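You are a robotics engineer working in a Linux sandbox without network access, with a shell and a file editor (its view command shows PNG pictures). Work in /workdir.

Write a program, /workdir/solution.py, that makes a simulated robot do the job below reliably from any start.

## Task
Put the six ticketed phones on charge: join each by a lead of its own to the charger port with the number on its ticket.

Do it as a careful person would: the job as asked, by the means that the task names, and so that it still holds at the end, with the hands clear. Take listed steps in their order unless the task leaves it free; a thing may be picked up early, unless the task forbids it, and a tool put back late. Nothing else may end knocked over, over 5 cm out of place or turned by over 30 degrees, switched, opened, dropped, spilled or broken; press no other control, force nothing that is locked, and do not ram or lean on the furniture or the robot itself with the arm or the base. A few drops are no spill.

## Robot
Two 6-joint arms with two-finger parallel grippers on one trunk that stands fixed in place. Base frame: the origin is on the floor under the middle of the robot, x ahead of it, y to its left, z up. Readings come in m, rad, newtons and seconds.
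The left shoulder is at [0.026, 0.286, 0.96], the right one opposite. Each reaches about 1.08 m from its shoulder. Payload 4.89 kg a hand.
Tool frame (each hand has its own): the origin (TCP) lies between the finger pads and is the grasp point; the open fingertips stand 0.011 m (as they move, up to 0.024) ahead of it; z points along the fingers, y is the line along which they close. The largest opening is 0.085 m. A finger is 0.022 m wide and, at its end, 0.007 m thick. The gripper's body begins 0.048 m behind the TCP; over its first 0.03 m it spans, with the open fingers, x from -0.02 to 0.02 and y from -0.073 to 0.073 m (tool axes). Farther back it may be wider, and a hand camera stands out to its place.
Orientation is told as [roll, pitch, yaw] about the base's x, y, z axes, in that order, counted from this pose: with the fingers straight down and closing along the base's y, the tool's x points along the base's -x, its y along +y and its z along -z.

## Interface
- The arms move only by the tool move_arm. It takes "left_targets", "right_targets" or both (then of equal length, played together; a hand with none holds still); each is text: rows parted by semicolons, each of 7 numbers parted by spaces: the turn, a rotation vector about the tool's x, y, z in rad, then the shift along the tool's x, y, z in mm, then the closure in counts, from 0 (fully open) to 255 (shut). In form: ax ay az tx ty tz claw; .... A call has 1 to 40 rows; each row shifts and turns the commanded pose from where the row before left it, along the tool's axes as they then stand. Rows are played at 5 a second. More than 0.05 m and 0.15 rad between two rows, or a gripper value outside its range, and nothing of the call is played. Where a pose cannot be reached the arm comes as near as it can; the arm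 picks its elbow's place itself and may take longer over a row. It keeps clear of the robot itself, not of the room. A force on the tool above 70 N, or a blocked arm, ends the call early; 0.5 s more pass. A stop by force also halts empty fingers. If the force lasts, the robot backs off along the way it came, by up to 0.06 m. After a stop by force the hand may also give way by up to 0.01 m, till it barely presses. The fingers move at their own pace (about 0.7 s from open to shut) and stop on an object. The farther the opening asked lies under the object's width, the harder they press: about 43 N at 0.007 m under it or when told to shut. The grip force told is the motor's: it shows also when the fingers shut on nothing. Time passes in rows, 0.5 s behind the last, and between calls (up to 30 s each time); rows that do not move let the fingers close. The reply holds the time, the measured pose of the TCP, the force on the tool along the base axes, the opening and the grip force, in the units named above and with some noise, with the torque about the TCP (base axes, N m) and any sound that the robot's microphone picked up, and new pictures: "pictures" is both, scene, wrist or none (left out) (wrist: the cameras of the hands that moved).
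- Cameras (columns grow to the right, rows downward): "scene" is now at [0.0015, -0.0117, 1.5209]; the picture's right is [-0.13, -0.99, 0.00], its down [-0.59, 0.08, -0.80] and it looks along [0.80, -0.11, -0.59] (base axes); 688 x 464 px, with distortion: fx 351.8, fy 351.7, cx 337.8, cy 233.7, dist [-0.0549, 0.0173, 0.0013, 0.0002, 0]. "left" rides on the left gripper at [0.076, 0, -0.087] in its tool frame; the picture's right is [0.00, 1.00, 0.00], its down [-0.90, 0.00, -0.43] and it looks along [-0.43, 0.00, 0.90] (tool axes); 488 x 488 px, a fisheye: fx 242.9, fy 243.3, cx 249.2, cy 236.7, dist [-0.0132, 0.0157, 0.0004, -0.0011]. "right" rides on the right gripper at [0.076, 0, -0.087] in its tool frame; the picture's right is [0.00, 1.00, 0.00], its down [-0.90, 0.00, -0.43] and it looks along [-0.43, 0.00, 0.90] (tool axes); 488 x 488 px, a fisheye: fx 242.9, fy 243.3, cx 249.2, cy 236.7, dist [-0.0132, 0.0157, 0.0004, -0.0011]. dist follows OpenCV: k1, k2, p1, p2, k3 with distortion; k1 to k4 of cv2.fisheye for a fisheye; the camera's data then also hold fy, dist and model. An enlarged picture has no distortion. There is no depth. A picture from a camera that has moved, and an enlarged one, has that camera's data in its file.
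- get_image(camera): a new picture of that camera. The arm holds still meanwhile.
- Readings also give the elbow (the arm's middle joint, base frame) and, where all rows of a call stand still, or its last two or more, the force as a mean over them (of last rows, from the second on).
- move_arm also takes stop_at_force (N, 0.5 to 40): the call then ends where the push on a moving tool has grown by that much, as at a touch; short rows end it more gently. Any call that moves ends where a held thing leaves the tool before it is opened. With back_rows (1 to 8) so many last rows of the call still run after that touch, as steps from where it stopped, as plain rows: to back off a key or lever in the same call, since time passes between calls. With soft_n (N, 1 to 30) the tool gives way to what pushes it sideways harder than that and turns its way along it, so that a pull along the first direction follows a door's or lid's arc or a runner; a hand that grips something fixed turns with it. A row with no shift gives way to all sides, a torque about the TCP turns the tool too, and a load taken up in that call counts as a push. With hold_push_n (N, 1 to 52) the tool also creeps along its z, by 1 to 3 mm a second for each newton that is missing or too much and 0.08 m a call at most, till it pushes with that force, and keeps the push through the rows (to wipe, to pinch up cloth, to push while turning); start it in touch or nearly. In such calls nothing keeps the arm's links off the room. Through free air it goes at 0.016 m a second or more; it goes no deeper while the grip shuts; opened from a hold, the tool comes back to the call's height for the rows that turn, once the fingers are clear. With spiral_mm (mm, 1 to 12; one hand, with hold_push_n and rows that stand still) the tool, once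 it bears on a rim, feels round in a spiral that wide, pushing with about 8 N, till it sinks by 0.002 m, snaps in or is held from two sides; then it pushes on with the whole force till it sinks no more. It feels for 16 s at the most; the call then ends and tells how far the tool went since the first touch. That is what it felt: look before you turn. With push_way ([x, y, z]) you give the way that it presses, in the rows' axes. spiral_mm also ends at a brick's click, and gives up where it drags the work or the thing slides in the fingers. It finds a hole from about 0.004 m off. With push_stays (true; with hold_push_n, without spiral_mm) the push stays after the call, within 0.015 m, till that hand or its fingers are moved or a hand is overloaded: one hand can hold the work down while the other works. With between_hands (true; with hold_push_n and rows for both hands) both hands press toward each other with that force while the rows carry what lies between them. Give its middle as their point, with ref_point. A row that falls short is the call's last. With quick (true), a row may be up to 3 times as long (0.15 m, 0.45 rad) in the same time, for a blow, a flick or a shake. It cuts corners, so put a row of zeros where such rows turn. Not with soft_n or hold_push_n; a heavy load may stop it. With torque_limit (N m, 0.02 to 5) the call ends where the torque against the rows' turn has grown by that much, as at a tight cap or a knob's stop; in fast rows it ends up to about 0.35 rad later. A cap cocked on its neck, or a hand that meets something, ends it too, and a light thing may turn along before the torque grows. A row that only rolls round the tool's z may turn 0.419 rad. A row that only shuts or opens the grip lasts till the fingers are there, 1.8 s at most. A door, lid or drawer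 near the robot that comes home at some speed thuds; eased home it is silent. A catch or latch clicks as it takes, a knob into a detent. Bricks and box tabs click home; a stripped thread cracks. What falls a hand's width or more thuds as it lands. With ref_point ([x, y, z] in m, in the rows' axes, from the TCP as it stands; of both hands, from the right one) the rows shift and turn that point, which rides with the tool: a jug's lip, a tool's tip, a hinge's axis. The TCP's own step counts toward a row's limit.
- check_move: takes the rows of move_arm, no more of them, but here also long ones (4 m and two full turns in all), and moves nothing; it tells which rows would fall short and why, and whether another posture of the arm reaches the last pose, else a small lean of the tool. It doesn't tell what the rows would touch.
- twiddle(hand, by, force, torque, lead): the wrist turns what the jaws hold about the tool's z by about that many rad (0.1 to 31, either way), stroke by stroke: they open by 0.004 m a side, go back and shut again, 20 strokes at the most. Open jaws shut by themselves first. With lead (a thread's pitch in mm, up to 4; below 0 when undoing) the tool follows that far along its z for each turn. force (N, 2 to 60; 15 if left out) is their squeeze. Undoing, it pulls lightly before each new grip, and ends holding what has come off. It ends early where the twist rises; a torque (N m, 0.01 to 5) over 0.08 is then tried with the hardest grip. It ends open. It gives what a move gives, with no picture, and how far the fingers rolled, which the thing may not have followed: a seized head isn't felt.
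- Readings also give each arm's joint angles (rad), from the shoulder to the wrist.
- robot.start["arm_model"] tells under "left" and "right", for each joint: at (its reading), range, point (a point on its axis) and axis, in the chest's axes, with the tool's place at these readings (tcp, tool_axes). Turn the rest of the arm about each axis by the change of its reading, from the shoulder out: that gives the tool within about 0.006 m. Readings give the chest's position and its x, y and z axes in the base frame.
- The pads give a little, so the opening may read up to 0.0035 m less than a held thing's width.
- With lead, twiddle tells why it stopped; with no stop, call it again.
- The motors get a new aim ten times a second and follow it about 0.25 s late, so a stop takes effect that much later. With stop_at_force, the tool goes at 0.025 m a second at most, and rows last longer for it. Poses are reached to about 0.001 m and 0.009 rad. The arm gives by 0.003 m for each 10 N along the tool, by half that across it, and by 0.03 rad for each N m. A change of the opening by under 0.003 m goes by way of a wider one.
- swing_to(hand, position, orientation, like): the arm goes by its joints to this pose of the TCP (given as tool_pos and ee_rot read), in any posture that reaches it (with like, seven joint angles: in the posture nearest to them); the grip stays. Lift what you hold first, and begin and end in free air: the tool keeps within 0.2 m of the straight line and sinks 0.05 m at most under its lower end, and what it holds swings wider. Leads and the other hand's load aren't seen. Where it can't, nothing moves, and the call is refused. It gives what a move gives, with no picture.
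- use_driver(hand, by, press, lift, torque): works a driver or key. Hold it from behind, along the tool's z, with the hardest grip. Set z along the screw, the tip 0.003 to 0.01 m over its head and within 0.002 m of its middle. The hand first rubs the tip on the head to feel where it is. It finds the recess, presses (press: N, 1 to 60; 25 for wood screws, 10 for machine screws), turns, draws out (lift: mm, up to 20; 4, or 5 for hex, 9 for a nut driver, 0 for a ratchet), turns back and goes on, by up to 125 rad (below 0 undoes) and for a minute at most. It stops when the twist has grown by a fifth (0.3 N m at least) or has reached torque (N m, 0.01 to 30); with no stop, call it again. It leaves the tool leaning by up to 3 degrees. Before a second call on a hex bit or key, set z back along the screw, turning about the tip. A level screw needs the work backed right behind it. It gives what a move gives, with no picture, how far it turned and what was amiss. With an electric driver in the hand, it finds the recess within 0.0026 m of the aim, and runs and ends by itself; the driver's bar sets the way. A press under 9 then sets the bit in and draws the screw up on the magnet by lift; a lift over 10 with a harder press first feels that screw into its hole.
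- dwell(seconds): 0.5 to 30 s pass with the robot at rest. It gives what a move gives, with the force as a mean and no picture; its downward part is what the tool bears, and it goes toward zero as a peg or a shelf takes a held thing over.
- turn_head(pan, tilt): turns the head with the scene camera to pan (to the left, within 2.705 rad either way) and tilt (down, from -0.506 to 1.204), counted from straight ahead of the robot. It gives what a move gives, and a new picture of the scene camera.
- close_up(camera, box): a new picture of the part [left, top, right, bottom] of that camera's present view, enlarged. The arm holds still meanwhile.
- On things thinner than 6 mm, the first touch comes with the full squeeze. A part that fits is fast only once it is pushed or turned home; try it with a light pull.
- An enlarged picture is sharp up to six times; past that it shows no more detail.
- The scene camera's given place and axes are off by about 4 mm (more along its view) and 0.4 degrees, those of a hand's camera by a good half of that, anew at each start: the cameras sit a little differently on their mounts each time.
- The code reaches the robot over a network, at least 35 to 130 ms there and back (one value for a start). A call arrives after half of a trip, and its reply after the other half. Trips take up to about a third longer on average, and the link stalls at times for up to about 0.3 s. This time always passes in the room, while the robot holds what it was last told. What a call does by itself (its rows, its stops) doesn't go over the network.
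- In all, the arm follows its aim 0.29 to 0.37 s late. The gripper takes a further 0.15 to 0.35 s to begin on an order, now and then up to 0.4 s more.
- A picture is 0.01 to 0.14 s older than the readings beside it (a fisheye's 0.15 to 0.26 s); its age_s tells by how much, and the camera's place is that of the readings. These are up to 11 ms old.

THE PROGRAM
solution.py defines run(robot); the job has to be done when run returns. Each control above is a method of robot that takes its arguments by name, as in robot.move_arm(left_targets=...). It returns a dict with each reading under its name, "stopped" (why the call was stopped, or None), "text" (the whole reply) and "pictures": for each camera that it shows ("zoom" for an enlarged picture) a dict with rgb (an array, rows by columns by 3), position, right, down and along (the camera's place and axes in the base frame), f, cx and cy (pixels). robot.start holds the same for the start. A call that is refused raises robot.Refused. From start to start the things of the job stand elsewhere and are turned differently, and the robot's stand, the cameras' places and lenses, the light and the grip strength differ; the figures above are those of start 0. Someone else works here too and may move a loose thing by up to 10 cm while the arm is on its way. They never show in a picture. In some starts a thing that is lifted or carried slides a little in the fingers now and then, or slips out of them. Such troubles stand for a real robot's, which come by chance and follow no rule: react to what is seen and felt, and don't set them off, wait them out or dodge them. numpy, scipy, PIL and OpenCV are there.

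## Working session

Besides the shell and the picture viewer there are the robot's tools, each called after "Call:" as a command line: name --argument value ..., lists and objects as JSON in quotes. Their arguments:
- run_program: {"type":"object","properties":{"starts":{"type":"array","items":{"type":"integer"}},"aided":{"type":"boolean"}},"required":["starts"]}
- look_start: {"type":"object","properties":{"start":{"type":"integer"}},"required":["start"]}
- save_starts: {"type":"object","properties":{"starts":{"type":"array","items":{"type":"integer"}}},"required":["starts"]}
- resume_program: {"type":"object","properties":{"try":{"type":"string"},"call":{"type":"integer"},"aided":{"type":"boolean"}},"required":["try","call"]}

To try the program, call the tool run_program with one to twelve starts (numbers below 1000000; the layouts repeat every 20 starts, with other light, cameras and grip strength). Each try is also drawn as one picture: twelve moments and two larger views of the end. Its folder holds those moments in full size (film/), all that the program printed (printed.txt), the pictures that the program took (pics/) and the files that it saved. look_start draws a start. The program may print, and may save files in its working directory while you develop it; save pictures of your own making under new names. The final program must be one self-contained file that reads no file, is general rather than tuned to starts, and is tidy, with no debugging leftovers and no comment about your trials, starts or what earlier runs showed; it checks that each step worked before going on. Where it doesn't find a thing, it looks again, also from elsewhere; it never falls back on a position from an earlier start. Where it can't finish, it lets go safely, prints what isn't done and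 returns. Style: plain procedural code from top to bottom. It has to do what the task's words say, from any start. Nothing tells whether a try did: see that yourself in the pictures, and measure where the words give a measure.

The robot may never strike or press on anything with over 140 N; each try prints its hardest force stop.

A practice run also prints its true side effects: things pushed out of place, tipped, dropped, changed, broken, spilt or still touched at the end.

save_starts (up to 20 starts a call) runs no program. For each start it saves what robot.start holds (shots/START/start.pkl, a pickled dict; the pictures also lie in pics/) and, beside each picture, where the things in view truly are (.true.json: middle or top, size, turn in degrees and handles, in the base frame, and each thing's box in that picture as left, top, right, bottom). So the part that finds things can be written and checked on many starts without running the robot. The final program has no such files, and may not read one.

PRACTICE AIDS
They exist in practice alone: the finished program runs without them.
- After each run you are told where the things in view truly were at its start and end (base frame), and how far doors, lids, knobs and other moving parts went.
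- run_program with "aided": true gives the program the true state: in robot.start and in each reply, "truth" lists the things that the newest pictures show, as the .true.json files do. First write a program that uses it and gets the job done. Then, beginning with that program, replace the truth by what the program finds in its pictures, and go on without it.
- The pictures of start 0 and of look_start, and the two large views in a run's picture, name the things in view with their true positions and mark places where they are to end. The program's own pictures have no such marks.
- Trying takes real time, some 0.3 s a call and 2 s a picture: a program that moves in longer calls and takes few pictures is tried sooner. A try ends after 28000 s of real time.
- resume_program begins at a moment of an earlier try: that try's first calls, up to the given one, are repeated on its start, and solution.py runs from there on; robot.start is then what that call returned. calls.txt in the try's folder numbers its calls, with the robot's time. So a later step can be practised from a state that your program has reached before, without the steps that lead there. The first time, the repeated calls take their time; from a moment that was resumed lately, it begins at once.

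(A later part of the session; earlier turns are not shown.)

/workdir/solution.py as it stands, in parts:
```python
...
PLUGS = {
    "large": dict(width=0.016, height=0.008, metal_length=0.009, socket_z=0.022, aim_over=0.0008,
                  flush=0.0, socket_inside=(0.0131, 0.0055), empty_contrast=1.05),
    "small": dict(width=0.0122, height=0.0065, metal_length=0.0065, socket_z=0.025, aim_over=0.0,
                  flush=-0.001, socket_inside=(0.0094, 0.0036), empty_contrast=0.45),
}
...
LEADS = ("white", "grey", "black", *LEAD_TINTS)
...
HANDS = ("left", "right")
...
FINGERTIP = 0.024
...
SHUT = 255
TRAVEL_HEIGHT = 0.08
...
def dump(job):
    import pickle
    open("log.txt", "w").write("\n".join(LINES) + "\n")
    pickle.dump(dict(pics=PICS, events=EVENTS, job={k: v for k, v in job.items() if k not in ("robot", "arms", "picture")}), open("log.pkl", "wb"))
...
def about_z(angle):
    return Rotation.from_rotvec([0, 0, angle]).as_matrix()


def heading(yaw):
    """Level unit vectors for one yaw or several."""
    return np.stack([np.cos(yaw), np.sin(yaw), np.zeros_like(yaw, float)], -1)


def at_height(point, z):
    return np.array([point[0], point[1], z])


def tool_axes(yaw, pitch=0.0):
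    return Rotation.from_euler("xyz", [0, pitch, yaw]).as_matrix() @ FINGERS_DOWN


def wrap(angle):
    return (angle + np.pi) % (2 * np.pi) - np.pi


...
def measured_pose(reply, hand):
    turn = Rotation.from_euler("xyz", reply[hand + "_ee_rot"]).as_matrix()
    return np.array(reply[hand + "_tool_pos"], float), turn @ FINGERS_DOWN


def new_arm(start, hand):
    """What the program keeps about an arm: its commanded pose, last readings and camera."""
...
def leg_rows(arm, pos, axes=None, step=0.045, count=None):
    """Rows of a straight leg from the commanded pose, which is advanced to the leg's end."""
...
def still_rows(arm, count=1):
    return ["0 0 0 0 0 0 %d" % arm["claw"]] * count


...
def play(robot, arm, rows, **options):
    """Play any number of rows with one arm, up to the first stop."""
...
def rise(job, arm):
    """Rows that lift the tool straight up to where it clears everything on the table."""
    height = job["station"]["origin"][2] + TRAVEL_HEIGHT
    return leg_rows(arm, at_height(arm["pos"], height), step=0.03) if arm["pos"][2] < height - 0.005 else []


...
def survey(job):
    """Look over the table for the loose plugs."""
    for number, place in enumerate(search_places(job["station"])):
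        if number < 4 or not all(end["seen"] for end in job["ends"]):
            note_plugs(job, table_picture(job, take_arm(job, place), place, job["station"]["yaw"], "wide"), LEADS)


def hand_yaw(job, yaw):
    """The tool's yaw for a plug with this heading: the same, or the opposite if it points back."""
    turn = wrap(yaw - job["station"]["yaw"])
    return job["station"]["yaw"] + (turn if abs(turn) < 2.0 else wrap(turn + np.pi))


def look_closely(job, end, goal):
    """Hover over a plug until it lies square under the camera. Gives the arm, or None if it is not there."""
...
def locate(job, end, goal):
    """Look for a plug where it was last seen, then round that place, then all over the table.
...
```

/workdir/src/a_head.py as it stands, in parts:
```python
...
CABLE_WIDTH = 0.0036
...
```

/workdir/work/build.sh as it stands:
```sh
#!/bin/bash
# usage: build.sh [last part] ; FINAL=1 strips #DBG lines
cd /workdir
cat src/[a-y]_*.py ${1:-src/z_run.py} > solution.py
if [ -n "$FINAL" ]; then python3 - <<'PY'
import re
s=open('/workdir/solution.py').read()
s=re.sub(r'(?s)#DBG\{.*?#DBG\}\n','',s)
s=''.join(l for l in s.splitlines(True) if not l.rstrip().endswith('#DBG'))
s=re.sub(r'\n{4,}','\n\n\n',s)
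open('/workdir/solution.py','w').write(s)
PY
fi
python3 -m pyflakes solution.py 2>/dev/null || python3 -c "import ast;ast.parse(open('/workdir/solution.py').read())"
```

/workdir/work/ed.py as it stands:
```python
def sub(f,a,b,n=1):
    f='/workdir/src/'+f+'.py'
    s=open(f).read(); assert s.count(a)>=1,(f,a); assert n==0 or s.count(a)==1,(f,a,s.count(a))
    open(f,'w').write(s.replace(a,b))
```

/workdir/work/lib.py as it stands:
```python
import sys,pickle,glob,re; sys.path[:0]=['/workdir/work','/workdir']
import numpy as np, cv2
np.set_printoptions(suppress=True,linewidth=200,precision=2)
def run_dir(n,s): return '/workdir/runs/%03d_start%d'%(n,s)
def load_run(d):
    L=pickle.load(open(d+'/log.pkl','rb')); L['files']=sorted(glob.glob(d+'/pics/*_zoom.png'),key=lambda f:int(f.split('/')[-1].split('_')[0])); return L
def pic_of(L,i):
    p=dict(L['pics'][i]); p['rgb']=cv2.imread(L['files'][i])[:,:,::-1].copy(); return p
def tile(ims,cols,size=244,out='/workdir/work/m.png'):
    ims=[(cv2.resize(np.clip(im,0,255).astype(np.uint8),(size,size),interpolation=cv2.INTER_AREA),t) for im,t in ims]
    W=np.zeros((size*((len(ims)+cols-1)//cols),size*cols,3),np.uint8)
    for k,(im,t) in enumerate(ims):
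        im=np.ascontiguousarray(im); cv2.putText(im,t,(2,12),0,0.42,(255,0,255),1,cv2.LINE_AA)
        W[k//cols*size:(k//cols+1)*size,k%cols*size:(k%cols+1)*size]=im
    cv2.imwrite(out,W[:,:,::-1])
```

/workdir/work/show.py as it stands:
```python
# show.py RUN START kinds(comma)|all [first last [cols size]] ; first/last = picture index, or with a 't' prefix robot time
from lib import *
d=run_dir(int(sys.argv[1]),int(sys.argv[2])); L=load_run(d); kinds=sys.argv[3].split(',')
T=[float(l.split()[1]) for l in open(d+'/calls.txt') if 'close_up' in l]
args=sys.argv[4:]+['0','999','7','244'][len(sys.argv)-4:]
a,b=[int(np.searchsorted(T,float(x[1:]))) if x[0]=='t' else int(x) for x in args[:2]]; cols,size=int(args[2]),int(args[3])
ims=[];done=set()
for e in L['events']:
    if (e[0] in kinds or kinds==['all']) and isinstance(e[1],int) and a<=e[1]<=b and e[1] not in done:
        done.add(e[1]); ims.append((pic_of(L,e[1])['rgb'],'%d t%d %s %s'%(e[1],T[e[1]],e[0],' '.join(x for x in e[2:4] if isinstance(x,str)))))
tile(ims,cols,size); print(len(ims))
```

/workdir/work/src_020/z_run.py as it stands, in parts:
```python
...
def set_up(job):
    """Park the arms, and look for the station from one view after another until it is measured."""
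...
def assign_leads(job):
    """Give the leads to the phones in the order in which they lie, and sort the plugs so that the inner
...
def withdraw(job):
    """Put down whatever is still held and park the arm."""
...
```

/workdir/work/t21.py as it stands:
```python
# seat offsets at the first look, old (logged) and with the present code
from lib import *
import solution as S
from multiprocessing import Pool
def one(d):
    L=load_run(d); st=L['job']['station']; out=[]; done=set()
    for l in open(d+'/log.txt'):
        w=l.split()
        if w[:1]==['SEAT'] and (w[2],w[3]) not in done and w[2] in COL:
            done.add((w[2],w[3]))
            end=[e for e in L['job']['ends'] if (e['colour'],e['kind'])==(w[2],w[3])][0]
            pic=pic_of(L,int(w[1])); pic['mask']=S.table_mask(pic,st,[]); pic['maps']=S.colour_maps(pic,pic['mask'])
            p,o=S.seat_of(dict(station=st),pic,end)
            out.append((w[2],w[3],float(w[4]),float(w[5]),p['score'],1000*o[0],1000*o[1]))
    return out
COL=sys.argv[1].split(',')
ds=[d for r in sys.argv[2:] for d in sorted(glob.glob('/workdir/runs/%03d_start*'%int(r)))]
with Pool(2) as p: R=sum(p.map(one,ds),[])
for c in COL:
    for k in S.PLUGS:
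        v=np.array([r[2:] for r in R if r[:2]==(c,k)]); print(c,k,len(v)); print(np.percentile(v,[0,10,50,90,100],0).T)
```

View /workdir/work/m.png

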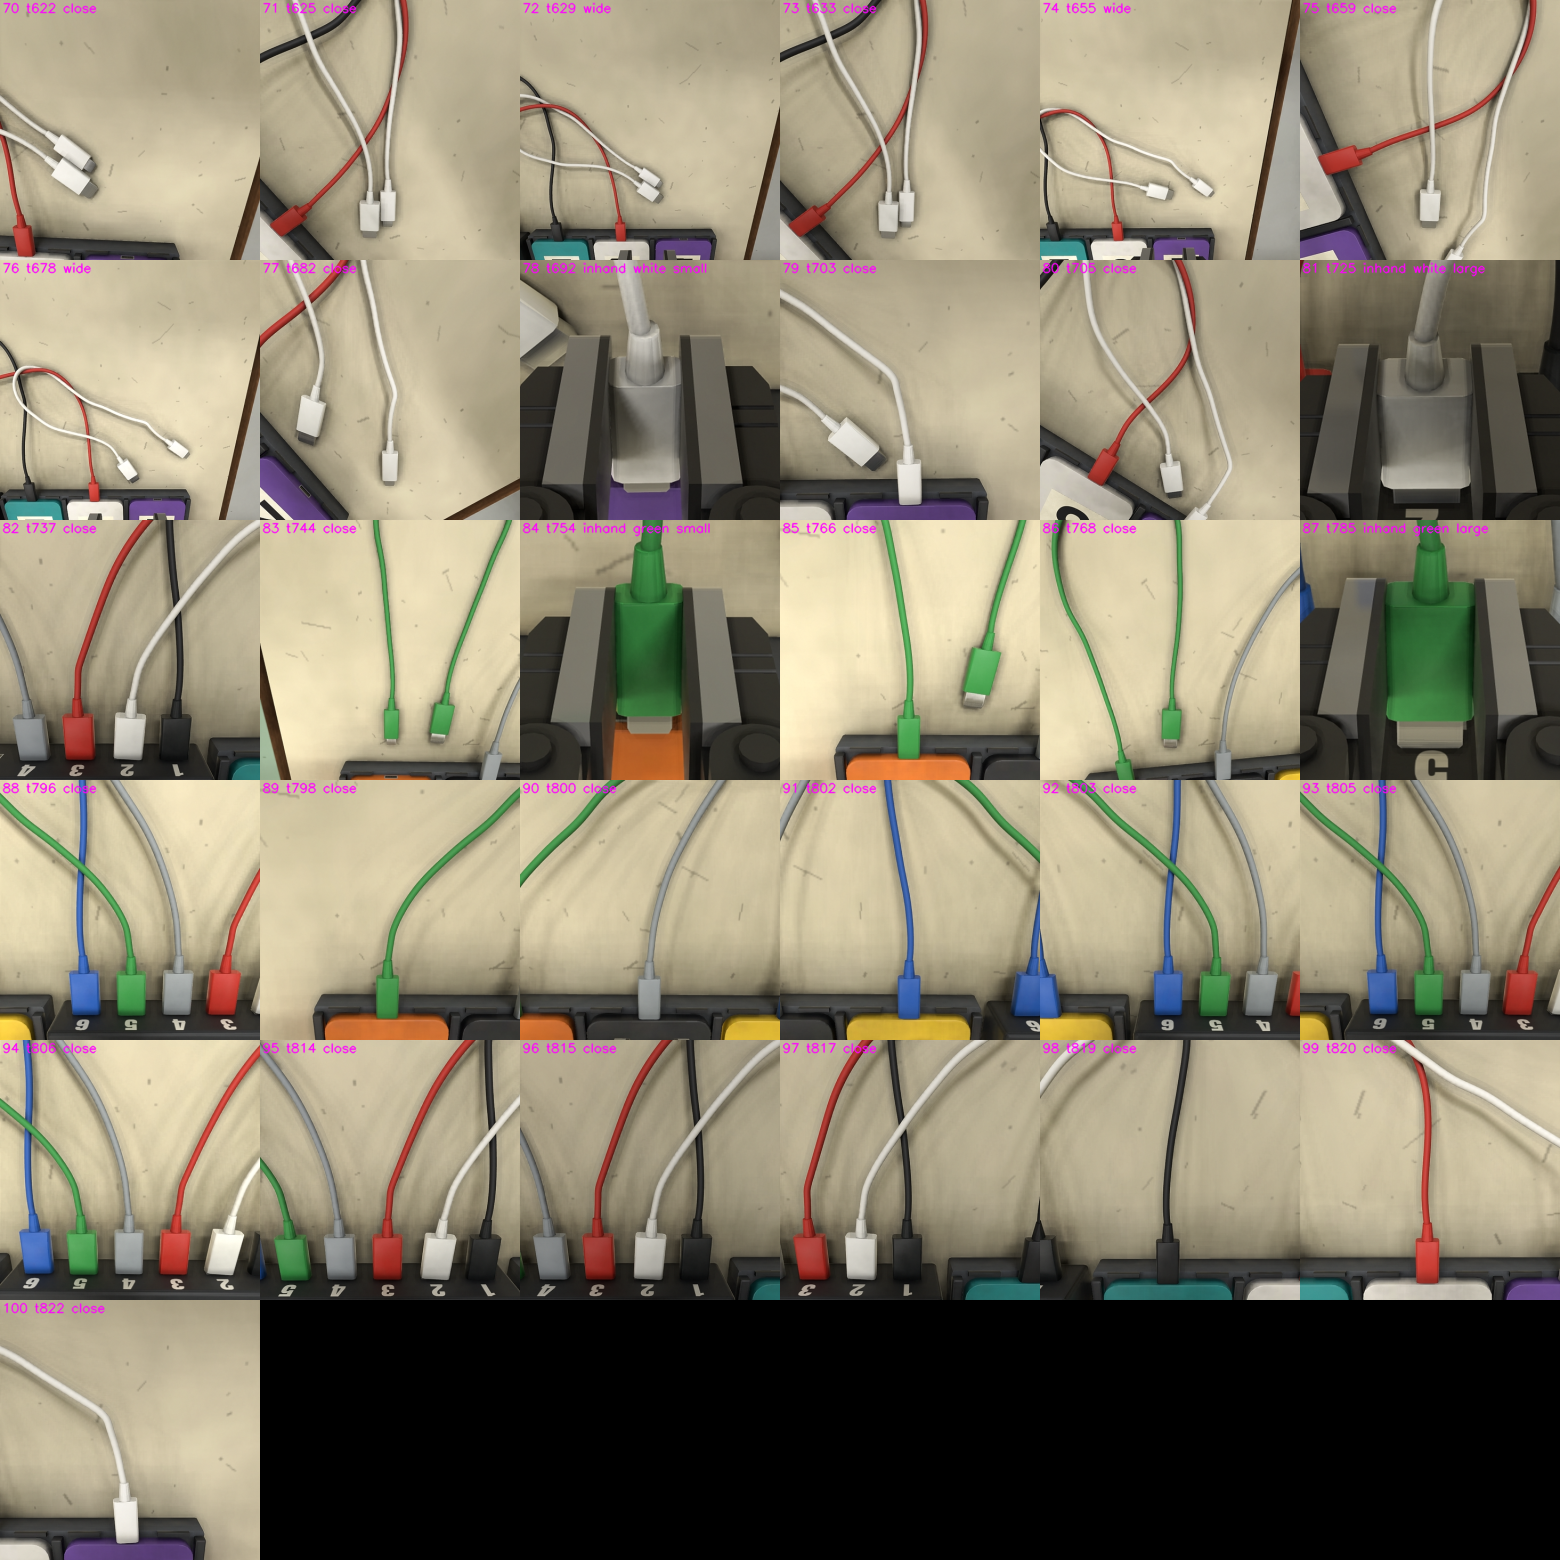

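```bash
cd /workdir/work; python3 odd.py 20 305 312 313 | fold -w 220; grep -h "heard" ../runs/020_*/log.txt | grep -v snap | cut -c1-250 | head -20
```

```text
== 305 t 1051 grips 40 pushes 13 snaps 12
223 grey L [-136 -119] 0.44 s-5 l4 t0 c19 cov0 | 350 green L [-166 -244 ] 0.48 s-32 l0 t0 c26 cov1 | 352 UNCOVER green large grey [-133.64 -249.2 1.8 ] 0.32 -2.75 | o1.5 | 373 green L [-166 -239] 0.78 s-5 l4 t0 c16 cov0 
| 398 NEWSPOT grey small [ -74. -223.5 0. ] | 398 grey s [ -35 -234] 0.54 s-83 l0 t0 c71 cov0 | o2.9 | 425 green L [ -81 -226 ] -0.25 s-44 l0 t0 c58 cov0 | 439 green L [ -79 -226] -0.21 s-53 l0 t0 c64 cov0 | 454 green L 
[ -79 -227] -0.20 s-44 l0 t0 c80 cov0 | 469 green L [ -79 -226] -0.20 s-53 l0 t0 c80 cov0 | 484 NEWSPOT grey small [ -74. -259.5 0. ] | 484 grey s [ -73 -209] 0.15 s-53 l0 t0 c71 cov0 | 499 grey s [ -74 -209] 0.15 s-62 l
0 t0 c84 cov0 | 514 grey s [ -74 -209] 0.13 s-53 l0 t0 c93 cov0 | 516 DRAW grey small [-206.86 -150.14 1.8 ] 0.32 | o2.3 | 561 grey s [ -95 -203] 0.21 s-56 l0 t0 c74 cov0 | 841 green L [ -94 -215] -0.60 s-62 l0 t0 c50 co
v0 | o3.6 | 863 NEWSPOT grey small [ -92. -267.5 0. ] | 863 grey s [ -50 -233] -0.27 s-47 l0 t0 c87 cov0 | 866 DRAW grey small [-140.99 -202.81 1.8 ] -1.15 | o2.1 | 888 NEWSPOT green large [ -70. -267.7 0. ] | 888 green 
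L [ -65 -230] -0.81 s-53 l0 t0 c43 cov0 | o3.3 | 917 NEWSPOT grey small [-128. -279.5 0. ] | 917 grey s [ -96 -255] -0.17 s-19 l1 t0 c51 cov1 | 941 NEWSPOT grey small [-130. -305.5 0. ] | 941 grey s [-141 -274] -0.46 s-5
 l4 t0 c18 cov0 | o13.2
== 312 t 949 grips 30 pushes 16 snaps 12
325 grey L [-97 -84] 0.60 s-5 l4 t0 c18 cov0 | 376 NEWSPOT grey large [-118. -187.5 0. ] | 376 grey L [ -39 -174] -0.05 s-5 l4 t0 c17 cov0 | 625 grey L [ -86 -164] -0.24 s-25 l1 t0 c22 cov0 | 640 grey L [ -86 -165] -0.30
 s-32 l0 t0 c26 cov0 | o4.3
== 313 t 911 grips 28 pushes 12 snaps 12
285 grey L [-155 -54] 0.75 s-5 l4 t0 c17 cov0 | o0.1 | 375 blue L [-52 40] 0.81 s-5 l4 t0 c17 cov0 | 488 NEWSPOT blue small [ -38. -123.3 0. ] | 488 blue s [ -21 -152] -0.07 s-41 l0 t0 c39 cov0 | o2.4 | 605 search blue l
arge
```

```bash
cd /workdir/work; python3 show.py 20 305 wide,close t335 t600 6 260; awk '/UNCOVER green/,/DRAW grey/' ../runs/020_start305/log.txt | grep -v PICK | cut -c1-200 | grep -v "  mv" | head -50
```

```text
30
UNCOVER green large grey [-133.64 -249.2     1.8 ] 0.32 -2.75
pinch [-0.   -0.13  0.53]
opening 1.50 34.10
GRIP green large right [-166.24 -239.79] 0.78 s-5 l4 t0 c16 cov0
pinch [ 0.49  0.2  -0.17]
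opening 16.10 33.60
NEWSPOT grey small [ -74.  -223.5    0. ]
GRIP grey small right [ -35.08 -234.95] 0.54 s-83 l0 t0 c71 cov0
pinch [-0.07  0.57  0.53]
opening 2.90 33.70
GRIP green large right [ -81.01 -226.9 ] -0.25 s-44 l0 t0 c58 cov0
pinch [0.37 0.99 3.03]
GRIP green large right [ -79.77 -226.83] -0.21 s-53 l0 t0 c64 cov0
pinch [-1.17 -0.07  3.03]
GRIP green large right [ -79.65 -227.04] -0.20 s-44 l0 t0 c80 cov0
pinch [-0.13  0.9   3.53]
GRIP green large right [ -79.35 -226.68] -0.20 s-53 l0 t0 c80 cov0
pinch [1.13 0.3  2.53]
NEWSPOT grey small [ -74.  -259.5    0. ]
GRIP grey small right [ -73.45 -209.92] 0.15 s-53 l0 t0 c71 cov0
pinch [1.15 0.58 3.53]
GRIP grey small right [ -74.16 -209.58] 0.15 s-62 l0 t0 c84 cov0
pinch [1.18 0.65 3.73]
GRIP grey small right [ -74.17 -209.02] 0.13 s-53 l0 t0 c93 cov0
cable grey 125.60
DRAW grey small [-206.86 -150.14    1.8 ] 0.32
```

View /workdir/work/m.png

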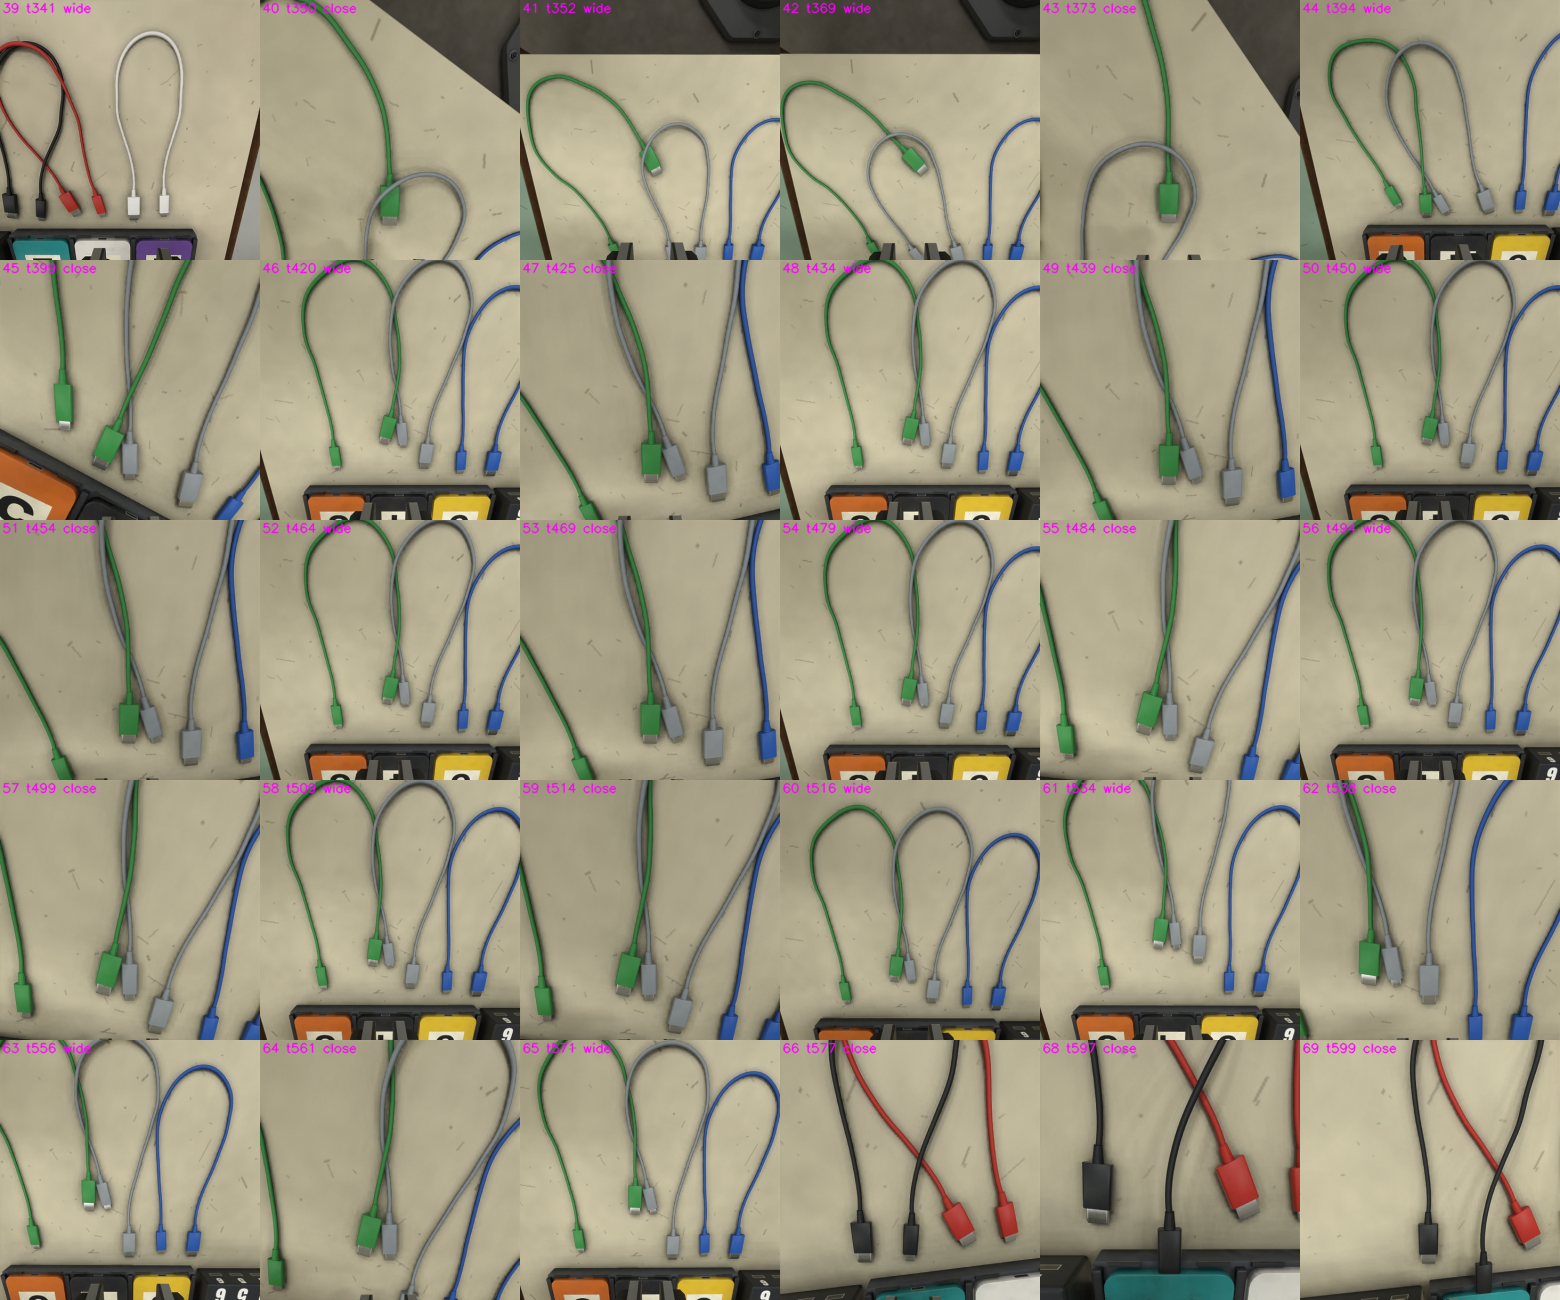

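```bash
cd /workdir/work; python3 - <<'E'
from lib import *
for r in (13,14,15,16,19,20):
    for d in sorted(glob.glob('/workdir/runs/%03d_start*'%r)):
        L=load_run(d); txt=open(d+'/log.txt').read()
        c=[int(x) for x in re.findall(r'^GRIP.* c(\d+) cov',txt,re.M)]
        mv=sorted([(e['moves'],e['colour'],e['kind'][0]) for e in L['job']['ends']])[::-1]
        if sum(x>=40 for x in c) or mv[0][0]>=5: print(d[-12:],'n',len(c),'hi',[x for x in c if x>=40],mv[:2],'draw',txt.count('DRAW'))
E
```

```text
013_start119 n 28 hi [] [(6.0, 'blue', 'l'), (3.0, 'black', 'l')] draw 0
014_start104 n 26 hi [53] [(4.25, 'white', 's'), (3.0, 'white', 'l')] draw 0
014_start107 n 25 hi [42] [(3.0, 'grey', 'l'), (2.0, 'white', 's')] draw 0
014_start128 n 27 hi [] [(5.0, 'black', 'l'), (2.0, 'white', 's')] draw 0
014_start132 n 37 hi [42, 46] [(7.25, 'grey', 'l'), (5.0, 'blue', 's')] draw 0
014_start133 n 33 hi [] [(6.25, 'black', 'l'), (5.0, 'grey', 'l')] draw 0
014_start139 n 31 hi [54] [(7.25, 'blue', 'l'), (3.0, 'grey', 'l')] draw 0
015_start124 n 36 hi [63, 79] [(10.0, 'white', 'l'), (6.5, 'white', 's')] draw 0
015_start127 n 26 hi [40] [(3.0, 'grey', 'l'), (3.0, 'blue', 'l')] draw 0
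015_start144 n 29 hi [77] [(6.0, 'white', 'l'), (4.25, 'white', 's')] draw 0
015_start152 n 43 hi [] [(18.0, 'blue', 's'), (5.0, 'grey', 'l')] draw 0
015_start153 n 30 hi [47] [(5.0, 'blue', 'l'), (5.0, 'black', 'l')] draw 0
015_start159 n 29 hi [] [(19.25, 'blue', 's'), (4.0, 'blue', 'l')] draw 0
015_start173 n 47 hi [56] [(13.0, 'black', 's'), (7.0, 'black', 'l')] draw 1
015_start179 n 27 hi [] [(5.0, 'blue', 'l'), (3.0, 'black', 'l')] draw 0
016_start152 n 42 hi [] [(18.0, 'grey', 'l'), (3.0, 'grey', 's')] draw 0
016_start159 n 28 hi [] [(6.0, 'blue', 'l'), (3.0, 'black', 'l')] draw 0
016_start168 n 29 hi [] [(5.0, 'black', 'l'), (4.0, 'blue', 'l')] draw 0
016_start184 n 29 hi [53, 44, 48] [(5.25, 'white', 's'), (5.0, 'white', 'l')] draw 0
016_start188 n 28 hi [] [(6.0, 'black', 'l'), (2.0, 'white', 's')] draw 0
016_start192 n 29 hi [] [(5.0, 'grey', 'l'), (3.25, 'blue', 'l')] draw 0
016_start193 n 34 hi [] [(8.0, 'black', 'l'), (5.5, 'blue', 'l')] draw 0
016_start199 n 28 hi [] [(6.0, 'blue', 'l'), (3.0, 'black', 'l')] draw 0
016_start204 n 26 hi [45] [(4.25, 'white', 's'), (3.0, 'white', 'l')] draw 0
016_start219 n 30 hi [] [(6.0, 'blue', 'l'), (4.0, 'black', 's')] draw 0
019_start224 n 27 hi [79] [(5.25, 'white', 'l'), (3.25, 'white', 's')] draw 0
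019_start239 n 29 hi [] [(7.0, 'blue', 'l'), (3.0, 'black', 'l')] draw 0
019_start252 n 29 hi [] [(5.0, 'grey', 'l'), (3.0, 'grey', 's')] draw 0
019_start259 n 28 hi [] [(6.0, 'blue', 'l'), (3.0, 'black', 'l')] draw 0
019_start272 n 30 hi [] [(6.25, 'grey', 'l'), (3.0, 'grey', 's')] draw 0
020_start304 n 26 hi [54] [(4.25, 'white', 's'), (3.0, 'white', 'l')] draw 0
020_start305 n 40 hi [71, 58, 64, 80, 80, 71, 84, 93, 74, 50, 87, 43, 51] [(10.0, 'grey', 's'), (9.0, 'green', 'l')] draw 2
020_start312 n 30 hi [] [(6.25, 'grey', 'l'), (3.0, 'grey', 's')] draw 0
```

```bash
cd /workdir; cat > work/z_slide.py <<'E'

def slide_test(job, end, force, side):
    arm = locate(job, end, end["row"])
    robot, plug = job["robot"], end["seen"]
    z = job["station"]["origin"][2]
    yaw = hand_yaw(job, plug["yaw"])
    arm["claw"] = SHUT
    top = at_height(plug["centre"] - 0.003 * heading(plug["yaw"]), z + PLUGS[end["kind"]]["height"] + FINGERTIP)
    play(robot, arm, leg_rows(arm, at_height(top, z + TRAVEL_HEIGHT), tool_axes(yaw)))
    play(robot, arm, leg_rows(arm, top + [0, 0, 0.006], step=0.008), stop_at_force=3)
    r = play(robot, arm, leg_rows(arm, top - [0, 0, 0.004], step=0.002), stop_at_force=force)
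    f0 = r[arm["hand"] + "_force"]; h = measured_pose(r, arm["hand"])[0][2] - FINGERTIP - z
    r = play(robot, arm, leg_rows(arm, arm["pos"] + side * 0.025 * heading(plug["yaw"] + np.pi / 2), step=0.004))
    f1 = r[arm["hand"] + "_force"]
    play(robot, arm, rise(job, arm))
    look_closely(job, end, end["row"])
    new = end["seen"]
    print(end["colour"], end["kind"], force, side, "h %.1f" % (1000 * h), f0, f1, np.round(1000 * (new["centre"] - plug["centre"]) @ about_z(plug["yaw"]), 1), "%.2f" % wrap(new["yaw"] - plug["yaw"]))


def run(robot):
    ends = [dict(colour=colour, kind=kind, seen=None, seated=False, tried=[], drawn=[], moves=0, laid=0, offers=0,
                 uncovering=False, reviewed=False, failed=False) for colour in LEADS for kind in PLUGS]
    arms = {hand: new_arm(robot.start, hand) for hand in HANDS}
    job = dict(robot=robot, arms=arms, hand=None, station=None, picture=None, ends=ends)
    set_up(job); survey(job); assign_leads(job)
    get = lambda c, k: [e for e in ends if (e["colour"], e["kind"]) == (c, k)][0]
    for c, k, f, s in (("white", "large", 2, -1), ("white", "small", 2, -1), ("red", "large", 4, -1), ("red", "small", 4, -1), ("black", "large", 8, 1), ("green", "small", 8, -1)):
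        slide_test(job, get(c, k), f, s)
    dump(job)
    withdraw(job)
E
cat src/[a-y]_*.py src/z_run.py work/z_slide.py > solution.py
```

```text
(no output)
```

Call:
run_program --starts '[12]' --aided true

```text
start 12: the program ran to its end; ended at 168 s after 93 calls; force stops 0; side effects: none; picture: runs/021_start12/film.png
truly, at the start (base frame, m): white charging lead middle [0.516, 0.345, 0.742]; large white plug middle [0.612, 0.3, 0.744], turned -99.0 degrees; small white plug middle [0.619, 0.359, 0.743], turned -99.0 degrees; red charging lead middle [0.49, 0.178, 0.742]; large red plug middle [0.588, 0.139, 0.744], turned -95.0 degrees; small red plug middle [0.592, 0.198, 0.743], turned -95.0 degrees; black charging lead middle [0.509, 0.054, 0.742]; large black plug middle [0.61, 0.025, 0.744], turned -89.0 degrees; small black plug middle [0.609, 0.085, 0.743], turned -90.0 degrees; blue charging lead middle [0.519, -0.072, 0.745]; large blue plug middle [0.607, -0.015, 0.744], turned -75.0 degrees; small blue plug middle [0.622, -0.073, 0.743], turned -75.0 degrees; grey charging lead middle [0.448, -0.085, 0.742]; large grey plug middle [0.543, -0.041, 0.744], turned -82.0 degrees; small grey plug middle [0.551, -0.1, 0.743], turned -82.0 degrees; green charging lead middle [0.52, -0.228, 0.742]
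truly, at the end (base frame, m): white charging lead middle [0.516, 0.344, 0.742]; large white plug middle [0.612, 0.299, 0.744], turned -99.0 degrees; small white plug middle [0.619, 0.359, 0.743], turned -99.0 degrees; red charging lead middle [0.49, 0.177, 0.742]; large red plug middle [0.588, 0.139, 0.744], turned -95.0 degrees; small red plug middle [0.592, 0.198, 0.743], turned -95.0 degrees; black charging lead middle [0.509, 0.055, 0.742]; large black plug middle [0.611, 0.027, 0.744], turned -89.0 degrees; small black plug middle [0.609, 0.085, 0.743], turned -90.0 degrees; blue charging lead middle [0.519, -0.072, 0.745]; large blue plug middle [0.607, -0.015, 0.744], turned -75.0 degrees; small blue plug middle [0.622, -0.073, 0.743], turned -75.0 degrees; grey charging lead middle [0.448, -0.085, 0.742]; large grey plug middle [0.543, -0.041, 0.744], turned -82.0 degrees; small grey plug middle [0.551, -0.1, 0.743], turned -82.0 degrees; green charging lead middle [0.52, -0.228, 0.742]
white large 2 -1 h 9.1 [0.2, -1.4, 0.0] [0.4, 0.2, -0.4] [ 0.2 -0.8  0. ] 0.00
white small 2 -1 h 7.6 [-0.3, 0.1, -0.1] [-0.3, 0.1, -0.2] [-0.1 -0.4  0. ] 0.00
red large 4 -1 h 9.0 [0.3, -0.4, 0.1] [0.7, -0.3, 0.1] [-0.1 -0.2  0. ] 0.00
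red small 4 -1 h 7.6 [-0.3, -0.2, 1.2] [-1.1, -1.0, 0.5] [ 0.1 -0.   0. ] 0.00
black large 8 1 h 9.1 [1.2, 0.4, 0.6] [0.4, -0.7, 0.1] [0.2 2.7 0. ] 0.01
green small 8 -1 h 7.5 [-0.6, 0.4, 0.2] [-0.6, -1.1, -0.2] [ 0.1 -0.7  0. ] -0.00
```

```bash
cd /workdir; python3 - <<'E'
s=open('work/z_slide.py').read()
s=s.replace('step=0.002), stop_at_force=force)','step=0.002), stop_at_force=2)')
s=s.replace('''    r = play(robot, arm, leg_rows(arm, arm["pos"] + side * 0.025 * heading(plug["yaw"] + np.pi / 2), step=0.004))''','''    r = play(robot, arm, still_rows(arm, 4) + leg_rows(arm, arm["pos"] + side * 0.025 * heading(plug["yaw"] + np.pi / 2), step=0.004), hold_push_n=force)''')
s=s.replace('("white", "large", 2, -1), ("white", "small", 2, -1), ("red", "large", 4, -1), ("red", "small", 4, -1)','("white", "large", 2, -1), ("white", "small", 2, -1), ("red", "large", 4, -1), ("red", "small", 4, -1)')
open('work/z_slide.py','w').write(s)
E
cat src/[a-y]_*.py src/z_run.py work/z_slide.py > solution.py
```

```text
(no output)
```

Call:
run_program --starts '[12]' --aided true

```text
start 12: the program ran to its end; ended at 175 s after 93 calls; force stops 0; side effects: none; picture: runs/022_start12/film.png
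truly, at the start (base frame, m): white charging lead middle [0.516, 0.345, 0.742]; large white plug middle [0.612, 0.3, 0.744], turned -99.0 degrees; small white plug middle [0.619, 0.359, 0.743], turned -99.0 degrees; red charging lead middle [0.49, 0.178, 0.742]; large red plug middle [0.588, 0.139, 0.744], turned -95.0 degrees; small red plug middle [0.592, 0.198, 0.743], turned -95.0 degrees; black charging lead middle [0.509, 0.054, 0.742]; large black plug middle [0.61, 0.025, 0.744], turned -89.0 degrees; small black plug middle [0.609, 0.085, 0.743], turned -90.0 degrees; blue charging lead middle [0.519, -0.072, 0.745]; large blue plug middle [0.607, -0.015, 0.744], turned -75.0 degrees; small blue plug middle [0.622, -0.073, 0.743], turned -75.0 degrees; grey charging lead middle [0.448, -0.085, 0.742]; large grey plug middle [0.543, -0.041, 0.744], turned -82.0 degrees; small grey plug middle [0.551, -0.1, 0.743], turned -82.0 degrees; green charging lead middle [0.52, -0.228, 0.742]
truly, at the end (base frame, m): white charging lead middle [0.516, 0.342, 0.742]; large white plug middle [0.611, 0.294, 0.744], turned -99.0 degrees; small white plug middle [0.619, 0.355, 0.743], turned -100.0 degrees; red charging lead middle [0.49, 0.175, 0.742]; large red plug middle [0.588, 0.132, 0.744], turned -97.0 degrees; small red plug middle [0.593, 0.194, 0.743], turned -96.0 degrees; black charging lead middle [0.51, 0.057, 0.742]; large black plug middle [0.611, 0.037, 0.744], turned -85.0 degrees; small black plug middle [0.609, 0.085, 0.743], turned -90.0 degrees; blue charging lead middle [0.519, -0.072, 0.745]; large blue plug middle [0.607, -0.015, 0.744], turned -75.0 degrees; small blue plug middle [0.622, -0.073, 0.743], turned -75.0 degrees; grey charging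 lead middle [0.448, -0.085, 0.742]; large grey plug middle [0.543, -0.041, 0.744], turned -82.0 degrees; small grey plug middle [0.551, -0.1, 0.743], turned -82.0 degrees; green charging lead middle [0.52, -0.23, 0.742]
white large 2 -1 h 8.9 [-0.7, -0.4, 0.4] [0.9, -0.3, -0.2] [ 0.3 -6.5  0. ] 0.00
white small 2 -1 h 7.5 [0.4, -0.2, 0.4] [-0.2, 0.5, 0.2] [ 0.2 -4.6  0. ] -0.01
red large 4 -1 h 8.9 [0.0, -0.3, 1.5] [0.4, 0.0, -0.4] [ 0.4 -6.5  0. ] -0.03
red small 4 -1 h 7.6 [0.1, 1.0, 0.8] [0.8, 0.5, -1.0] [ 0.8 -4.3  0. ] -0.01
black large 8 1 h 9.1 [0.1, -0.5, 1.3] [-2.4, 0.6, 8.4] [ 0.3 11.9  0. ] 0.09
green small 8 -1 h 7.5 [-0.7, -0.4, 1.3] [0.1, -0.3, -0.1] [ 0.4 -8.5  0. ] -0.03
```

```bash
cd /workdir; cat work/mkresume.py; grep -n "" runs/020_start305/calls.txt | awk '$2>412 && $2<428' | cut -c1-120; ls runs | tail -3
```

```text
# mkresume.py RUN START TIME [python snippet run before the loop]: builds a test solution.py that goes on from that moment
from lib import *
import base64,subprocess
run,start,T=int(sys.argv[1]),int(sys.argv[2]),float(sys.argv[3]); extra=sys.argv[4] if len(sys.argv)>4 else 'pass'
d=run_dir(run,start); L=load_run(d); job=L['job']
t=0; seated={}; hand=None
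for l in open(d+'/log.txt'):
    if l.startswith('  mv'):
        t=float(l.split()[2])
        if t<=T: hand={'l':'left','r':'right'}[l.split()[1]]
    if l.startswith('fit'): fit=np.array([float(x) for x in re.findall(r'-?\d+\.?\d*',l.split('rms')[0])])/1000
    if t<=T and l.startswith('SEAT'): seated[tuple(l.split()[2:4])]=hand
    if t<=T and l.startswith('GRIP'): seated.pop(tuple(l.split()[1:3]),None)
calls=[l.split() for l in open(d+'/calls.txt')]
call=max(int(c[0]) for c in calls if float(c[1])<=T)
npic=sum(c[3]=='close_up' for c in calls[:call])
ends=[]
for e in job['ends']:
    k=(e['colour'],e['kind']); s=[ev[4] for ev in L['events'] if ev[0]=='seen' and ev[1]<npic and tuple(ev[2:4])==k]
    y=float((e['socket']-job['station']['origin'])[1])
    ends.append(dict(colour=k[0],kind=k[1],seen=s[-1] if s else None,seated=k in seated,hand=seated.get(k),socket=e['socket'],turn=e['turn'],ticket=e['ticket'],first_look=e.get('first_look',0),out=0,pops=0))
data=base64.b64encode(pickle.dumps(dict(station=job['station'],ends=ends,errors=fit[4:].reshape(2,6),hand=hand))).decode()
subprocess.run(['/workdir/work/build.sh'])
s=open('/workdir/solution.py').read()
s=s.replace('''    survey(job)
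    assign_leads(job)
    checked''','''    checked''')
s=s.replace('def run(robot):','def run0(robot):').replace('        if set_up(job):\n','        if resume(job):\n')
s+='''
def resume(job):
    import pickle,base64
    D=pickle.loads(base64.b64decode(%r))
    job["station"],job["hand"]=D["station"],D["hand"]
    for h,e in zip(HANDS,D["errors"]): job["arms"][h]["mount_error"]=e
    for end in job["ends"]:
        end.update([e for e in D["ends"] if (e["colour"],e["kind"])==(end["colour"],end["kind"])][0])
        y=-end["turn"][1]; end["row"]=in_base(job["station"],ROW_X,y-(np.copysign(0.04,y) if end["kind"]=="large" else 0),0)
    job["ends"].sort(key=lambda end:end["turn"])
    E={(e["colour"],e["kind"]):e for e in job["ends"]}
    %s
    return True
class Proxy:
    def __init__(s,r,start): s.r,s.start=r,start
    def __getattr__(s,k): return getattr(s.r,k)
def run(robot):
    P={}
    for c in ("scene","left","right"):
        r=robot.get_image(camera=c); P.update(r["pictures"])
    run0(Proxy(robot,dict(robot.dwell(seconds=0.5),pictures=P,arm_model={"left":{"point":[[0.06,0.42,0]]},"right":{"point":[[0.06,-0.42,0]]}})))
'''%(data,extra)
open('/workdir/solution.py','w').write(s); print('call',call,'seated',list(seated),hand)
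220:220 412.2 s move_arm
221:221 414.2 s move_arm
222:222 415.9 s move_arm
223:223 417.4 s move_arm
224:224 418.5 s move_arm
225:225 420.4 s move_arm
226:226 420.4 s close_up
227:227 425.1 s move_arm
228:228 425.2 s close_up
229:229 427.2 s move_arm
020_start339
021_start12
022_start12
```

```bash
cd /workdir/work; python3 - <<'E'
from ed import sub
sub('g_grip','''    height = CABLE_WIDTH if grip["width"] == CABLE_WIDTH else shape["height"]
''','''    height = 1.5 * CABLE_WIDTH if grip["width"] == CABLE_WIDTH else shape["height"]  # it may ride on another
''')
E
python3 mkresume.py 20 305 420.5
```

```text
call 226 seated [] right
```

Call:
resume_program --try "020_start305" --call 226

```text
start 305: the program ran to its end; ended at 886 s after 312 calls; force stops 0; side effects: none; picture: runs/023_start305/film.png
truly, at the start (base frame, m): white charging lead middle [0.554, 0.099, 0.742]; large white plug middle [0.659, 0.111, 0.744], turned -67.0 degrees; small white plug middle [0.635, 0.165, 0.743], turned -67.0 degrees; red charging lead middle [0.5, -0.02, 0.742]; large red plug middle [0.605, -0.003, 0.744], turned -64.0 degrees; small red plug middle [0.577, 0.05, 0.743], turned -64.0 degrees; black charging lead middle [0.518, -0.102, 0.742]; large black plug middle [0.622, -0.113, 0.744], turned -80.0 degrees; small black plug middle [0.611, -0.054, 0.743], turned -79.0 degrees; blue charging lead middle [0.544, -0.214, 0.742]; large blue plug middle [0.631, -0.159, 0.744], turned -70.0 degrees; small blue plug middle [0.651, -0.216, 0.743], turned -70.0 degrees; grey charging lead middle [0.48, -0.299, 0.742]; large grey plug middle [0.576, -0.255, 0.744], turned -82.0 degrees; small grey plug middle [0.583, -0.314, 0.743], turned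 -82.0 degrees; green charging lead middle [0.473, -0.454, 0.742]
truly, at the end (base frame, m): white charging lead middle [0.625, 0.032, 0.756]; large white plug middle [0.703, -0.096, 0.762], turned -90.0 degrees; small white plug middle [0.703, 0.158, 0.764], turned -90.0 degrees; red charging lead middle [0.612, -0.021, 0.753]; large red plug middle [0.703, -0.122, 0.762], turned -90.0 degrees; small red plug middle [0.703, 0.078, 0.764], turned -90.0 degrees; black charging lead middle [0.604, -0.037, 0.75]; large black plug middle [0.703, -0.07, 0.762], turned -90.0 degrees; small black plug middle [0.703, -0.001, 0.764], turned -90.0 degrees; blue charging lead middle [0.604, -0.229, 0.75]; large blue plug middle [0.703, -0.199, 0.762], turned -90.0 degrees; small blue plug middle [0.703, -0.268, 0.764], turned -90.0 degrees; grey charging lead middle [0.613, -0.248, 0.754]; large grey plug middle [0.703, -0.148, 0.762], turned -90.0 degrees; small grey plug middle [0.703, -0.348, 0.764], turned -90.0 degrees; green charging lead middle [0.625, -0.302, 0.754]
```

```bash
cd /workdir/work; grep -v "  mv" ../runs/023_start305/log.txt | grep -v PICK | cut -c1-160 | head -40; python3 - <<'E'
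from lib import *
L=load_run(run_dir(23,305))
ev=[e for e in L['events'] if e[0] in('wide','close')][:12]
print(len(L['files']), [e[1] for e in ev])
off=len(L['files'])-max(L['pics'])-1
tile([(cv2.imread(L['files'][e[1]+off])[:,:,::-1],'%d %s'%(e[1],e[0])) for e in ev],6,260)
E
```

```text
GRIP green large right [ -83.98 -230.16] -0.35 s-89 l0 t0 c57 cov0
pinch [0.42 0.38 0.53]
opening 2.70 34.00
GRIP grey large right [ -51.95 -181.8 ] 0.19 s-5 l3 t1 c0 cov0
pinch [-0.31 -0.33  0.83]
opening 16.20 33.70
NEWSPOT green large [ -38.  -265.7    0. ]
GRIP green large right [ -43.5  -233.99] 0.47 s-32 l0 t0 c26 cov0
pinch [0.74 0.29 0.53]
opening 1.80 33.60
GRIP grey small right [ -57.66 -218.37] 0.51 s-5 l1 t1 c0 cov0
pinch [-0.4   0.18 -0.27]
opening 12.50 34.20
GRIP black small right [-32.57 131.11] -0.20 s-5 l1 t1 c0 cov0
pinch [0.25 0.16 0.03]
opening 12.50 33.80
gap [13.69  0.22  0.04]
gap [-2.45  0.22  0.93]
SEAT 10 black small 0.88 -0.35 0.00 0.00 0.00
GRIP black large right [-39.72  94.34] -0.11 s-5 l3 t1 c0 cov0
pinch [ 1.03  0.12 -0.17]
opening 15.80 33.40
gap [15.4   0.09 -0.68]
gap [-1.47 -0.15 -0.51]
SEAT 13 black large 0.93 -1.35 0.00 0.00 0.00
GRIP blue small right [ -39.22 -133.37] 0.09 s-5 l1 t1 c0 cov0
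pinch [0.11 0.53 0.13]
opening 12.70 33.80
gap [12.73  0.19  0.06]
gap [-2.04 -0.46  0.57]
SEAT 16 blue small 0.96 -0.82 0.00 -0.76 0.00
GRIP blue large right [-38.42 -92.99] -0.03 s-5 l3 t1 c0 cov0
pinch [-0.8   0.04  0.83]
opening 16.10 33.80
gap [15.84 -0.46 -0.74]
gap [-0.47 -0.38 -0.42]
SEAT 19 blue large 0.96 0.00 0.00 0.00 0.00
GRIP red small left [-37.35 208.05] 0.23 s-5 l1 t1 c0 cov0
pinch [-0.79 -0.44  0.23]
opening 12.40 34.10
58 [0, 1, 2, 3, 4, 5, 6, 7, 8, 10, 11, 13]
```

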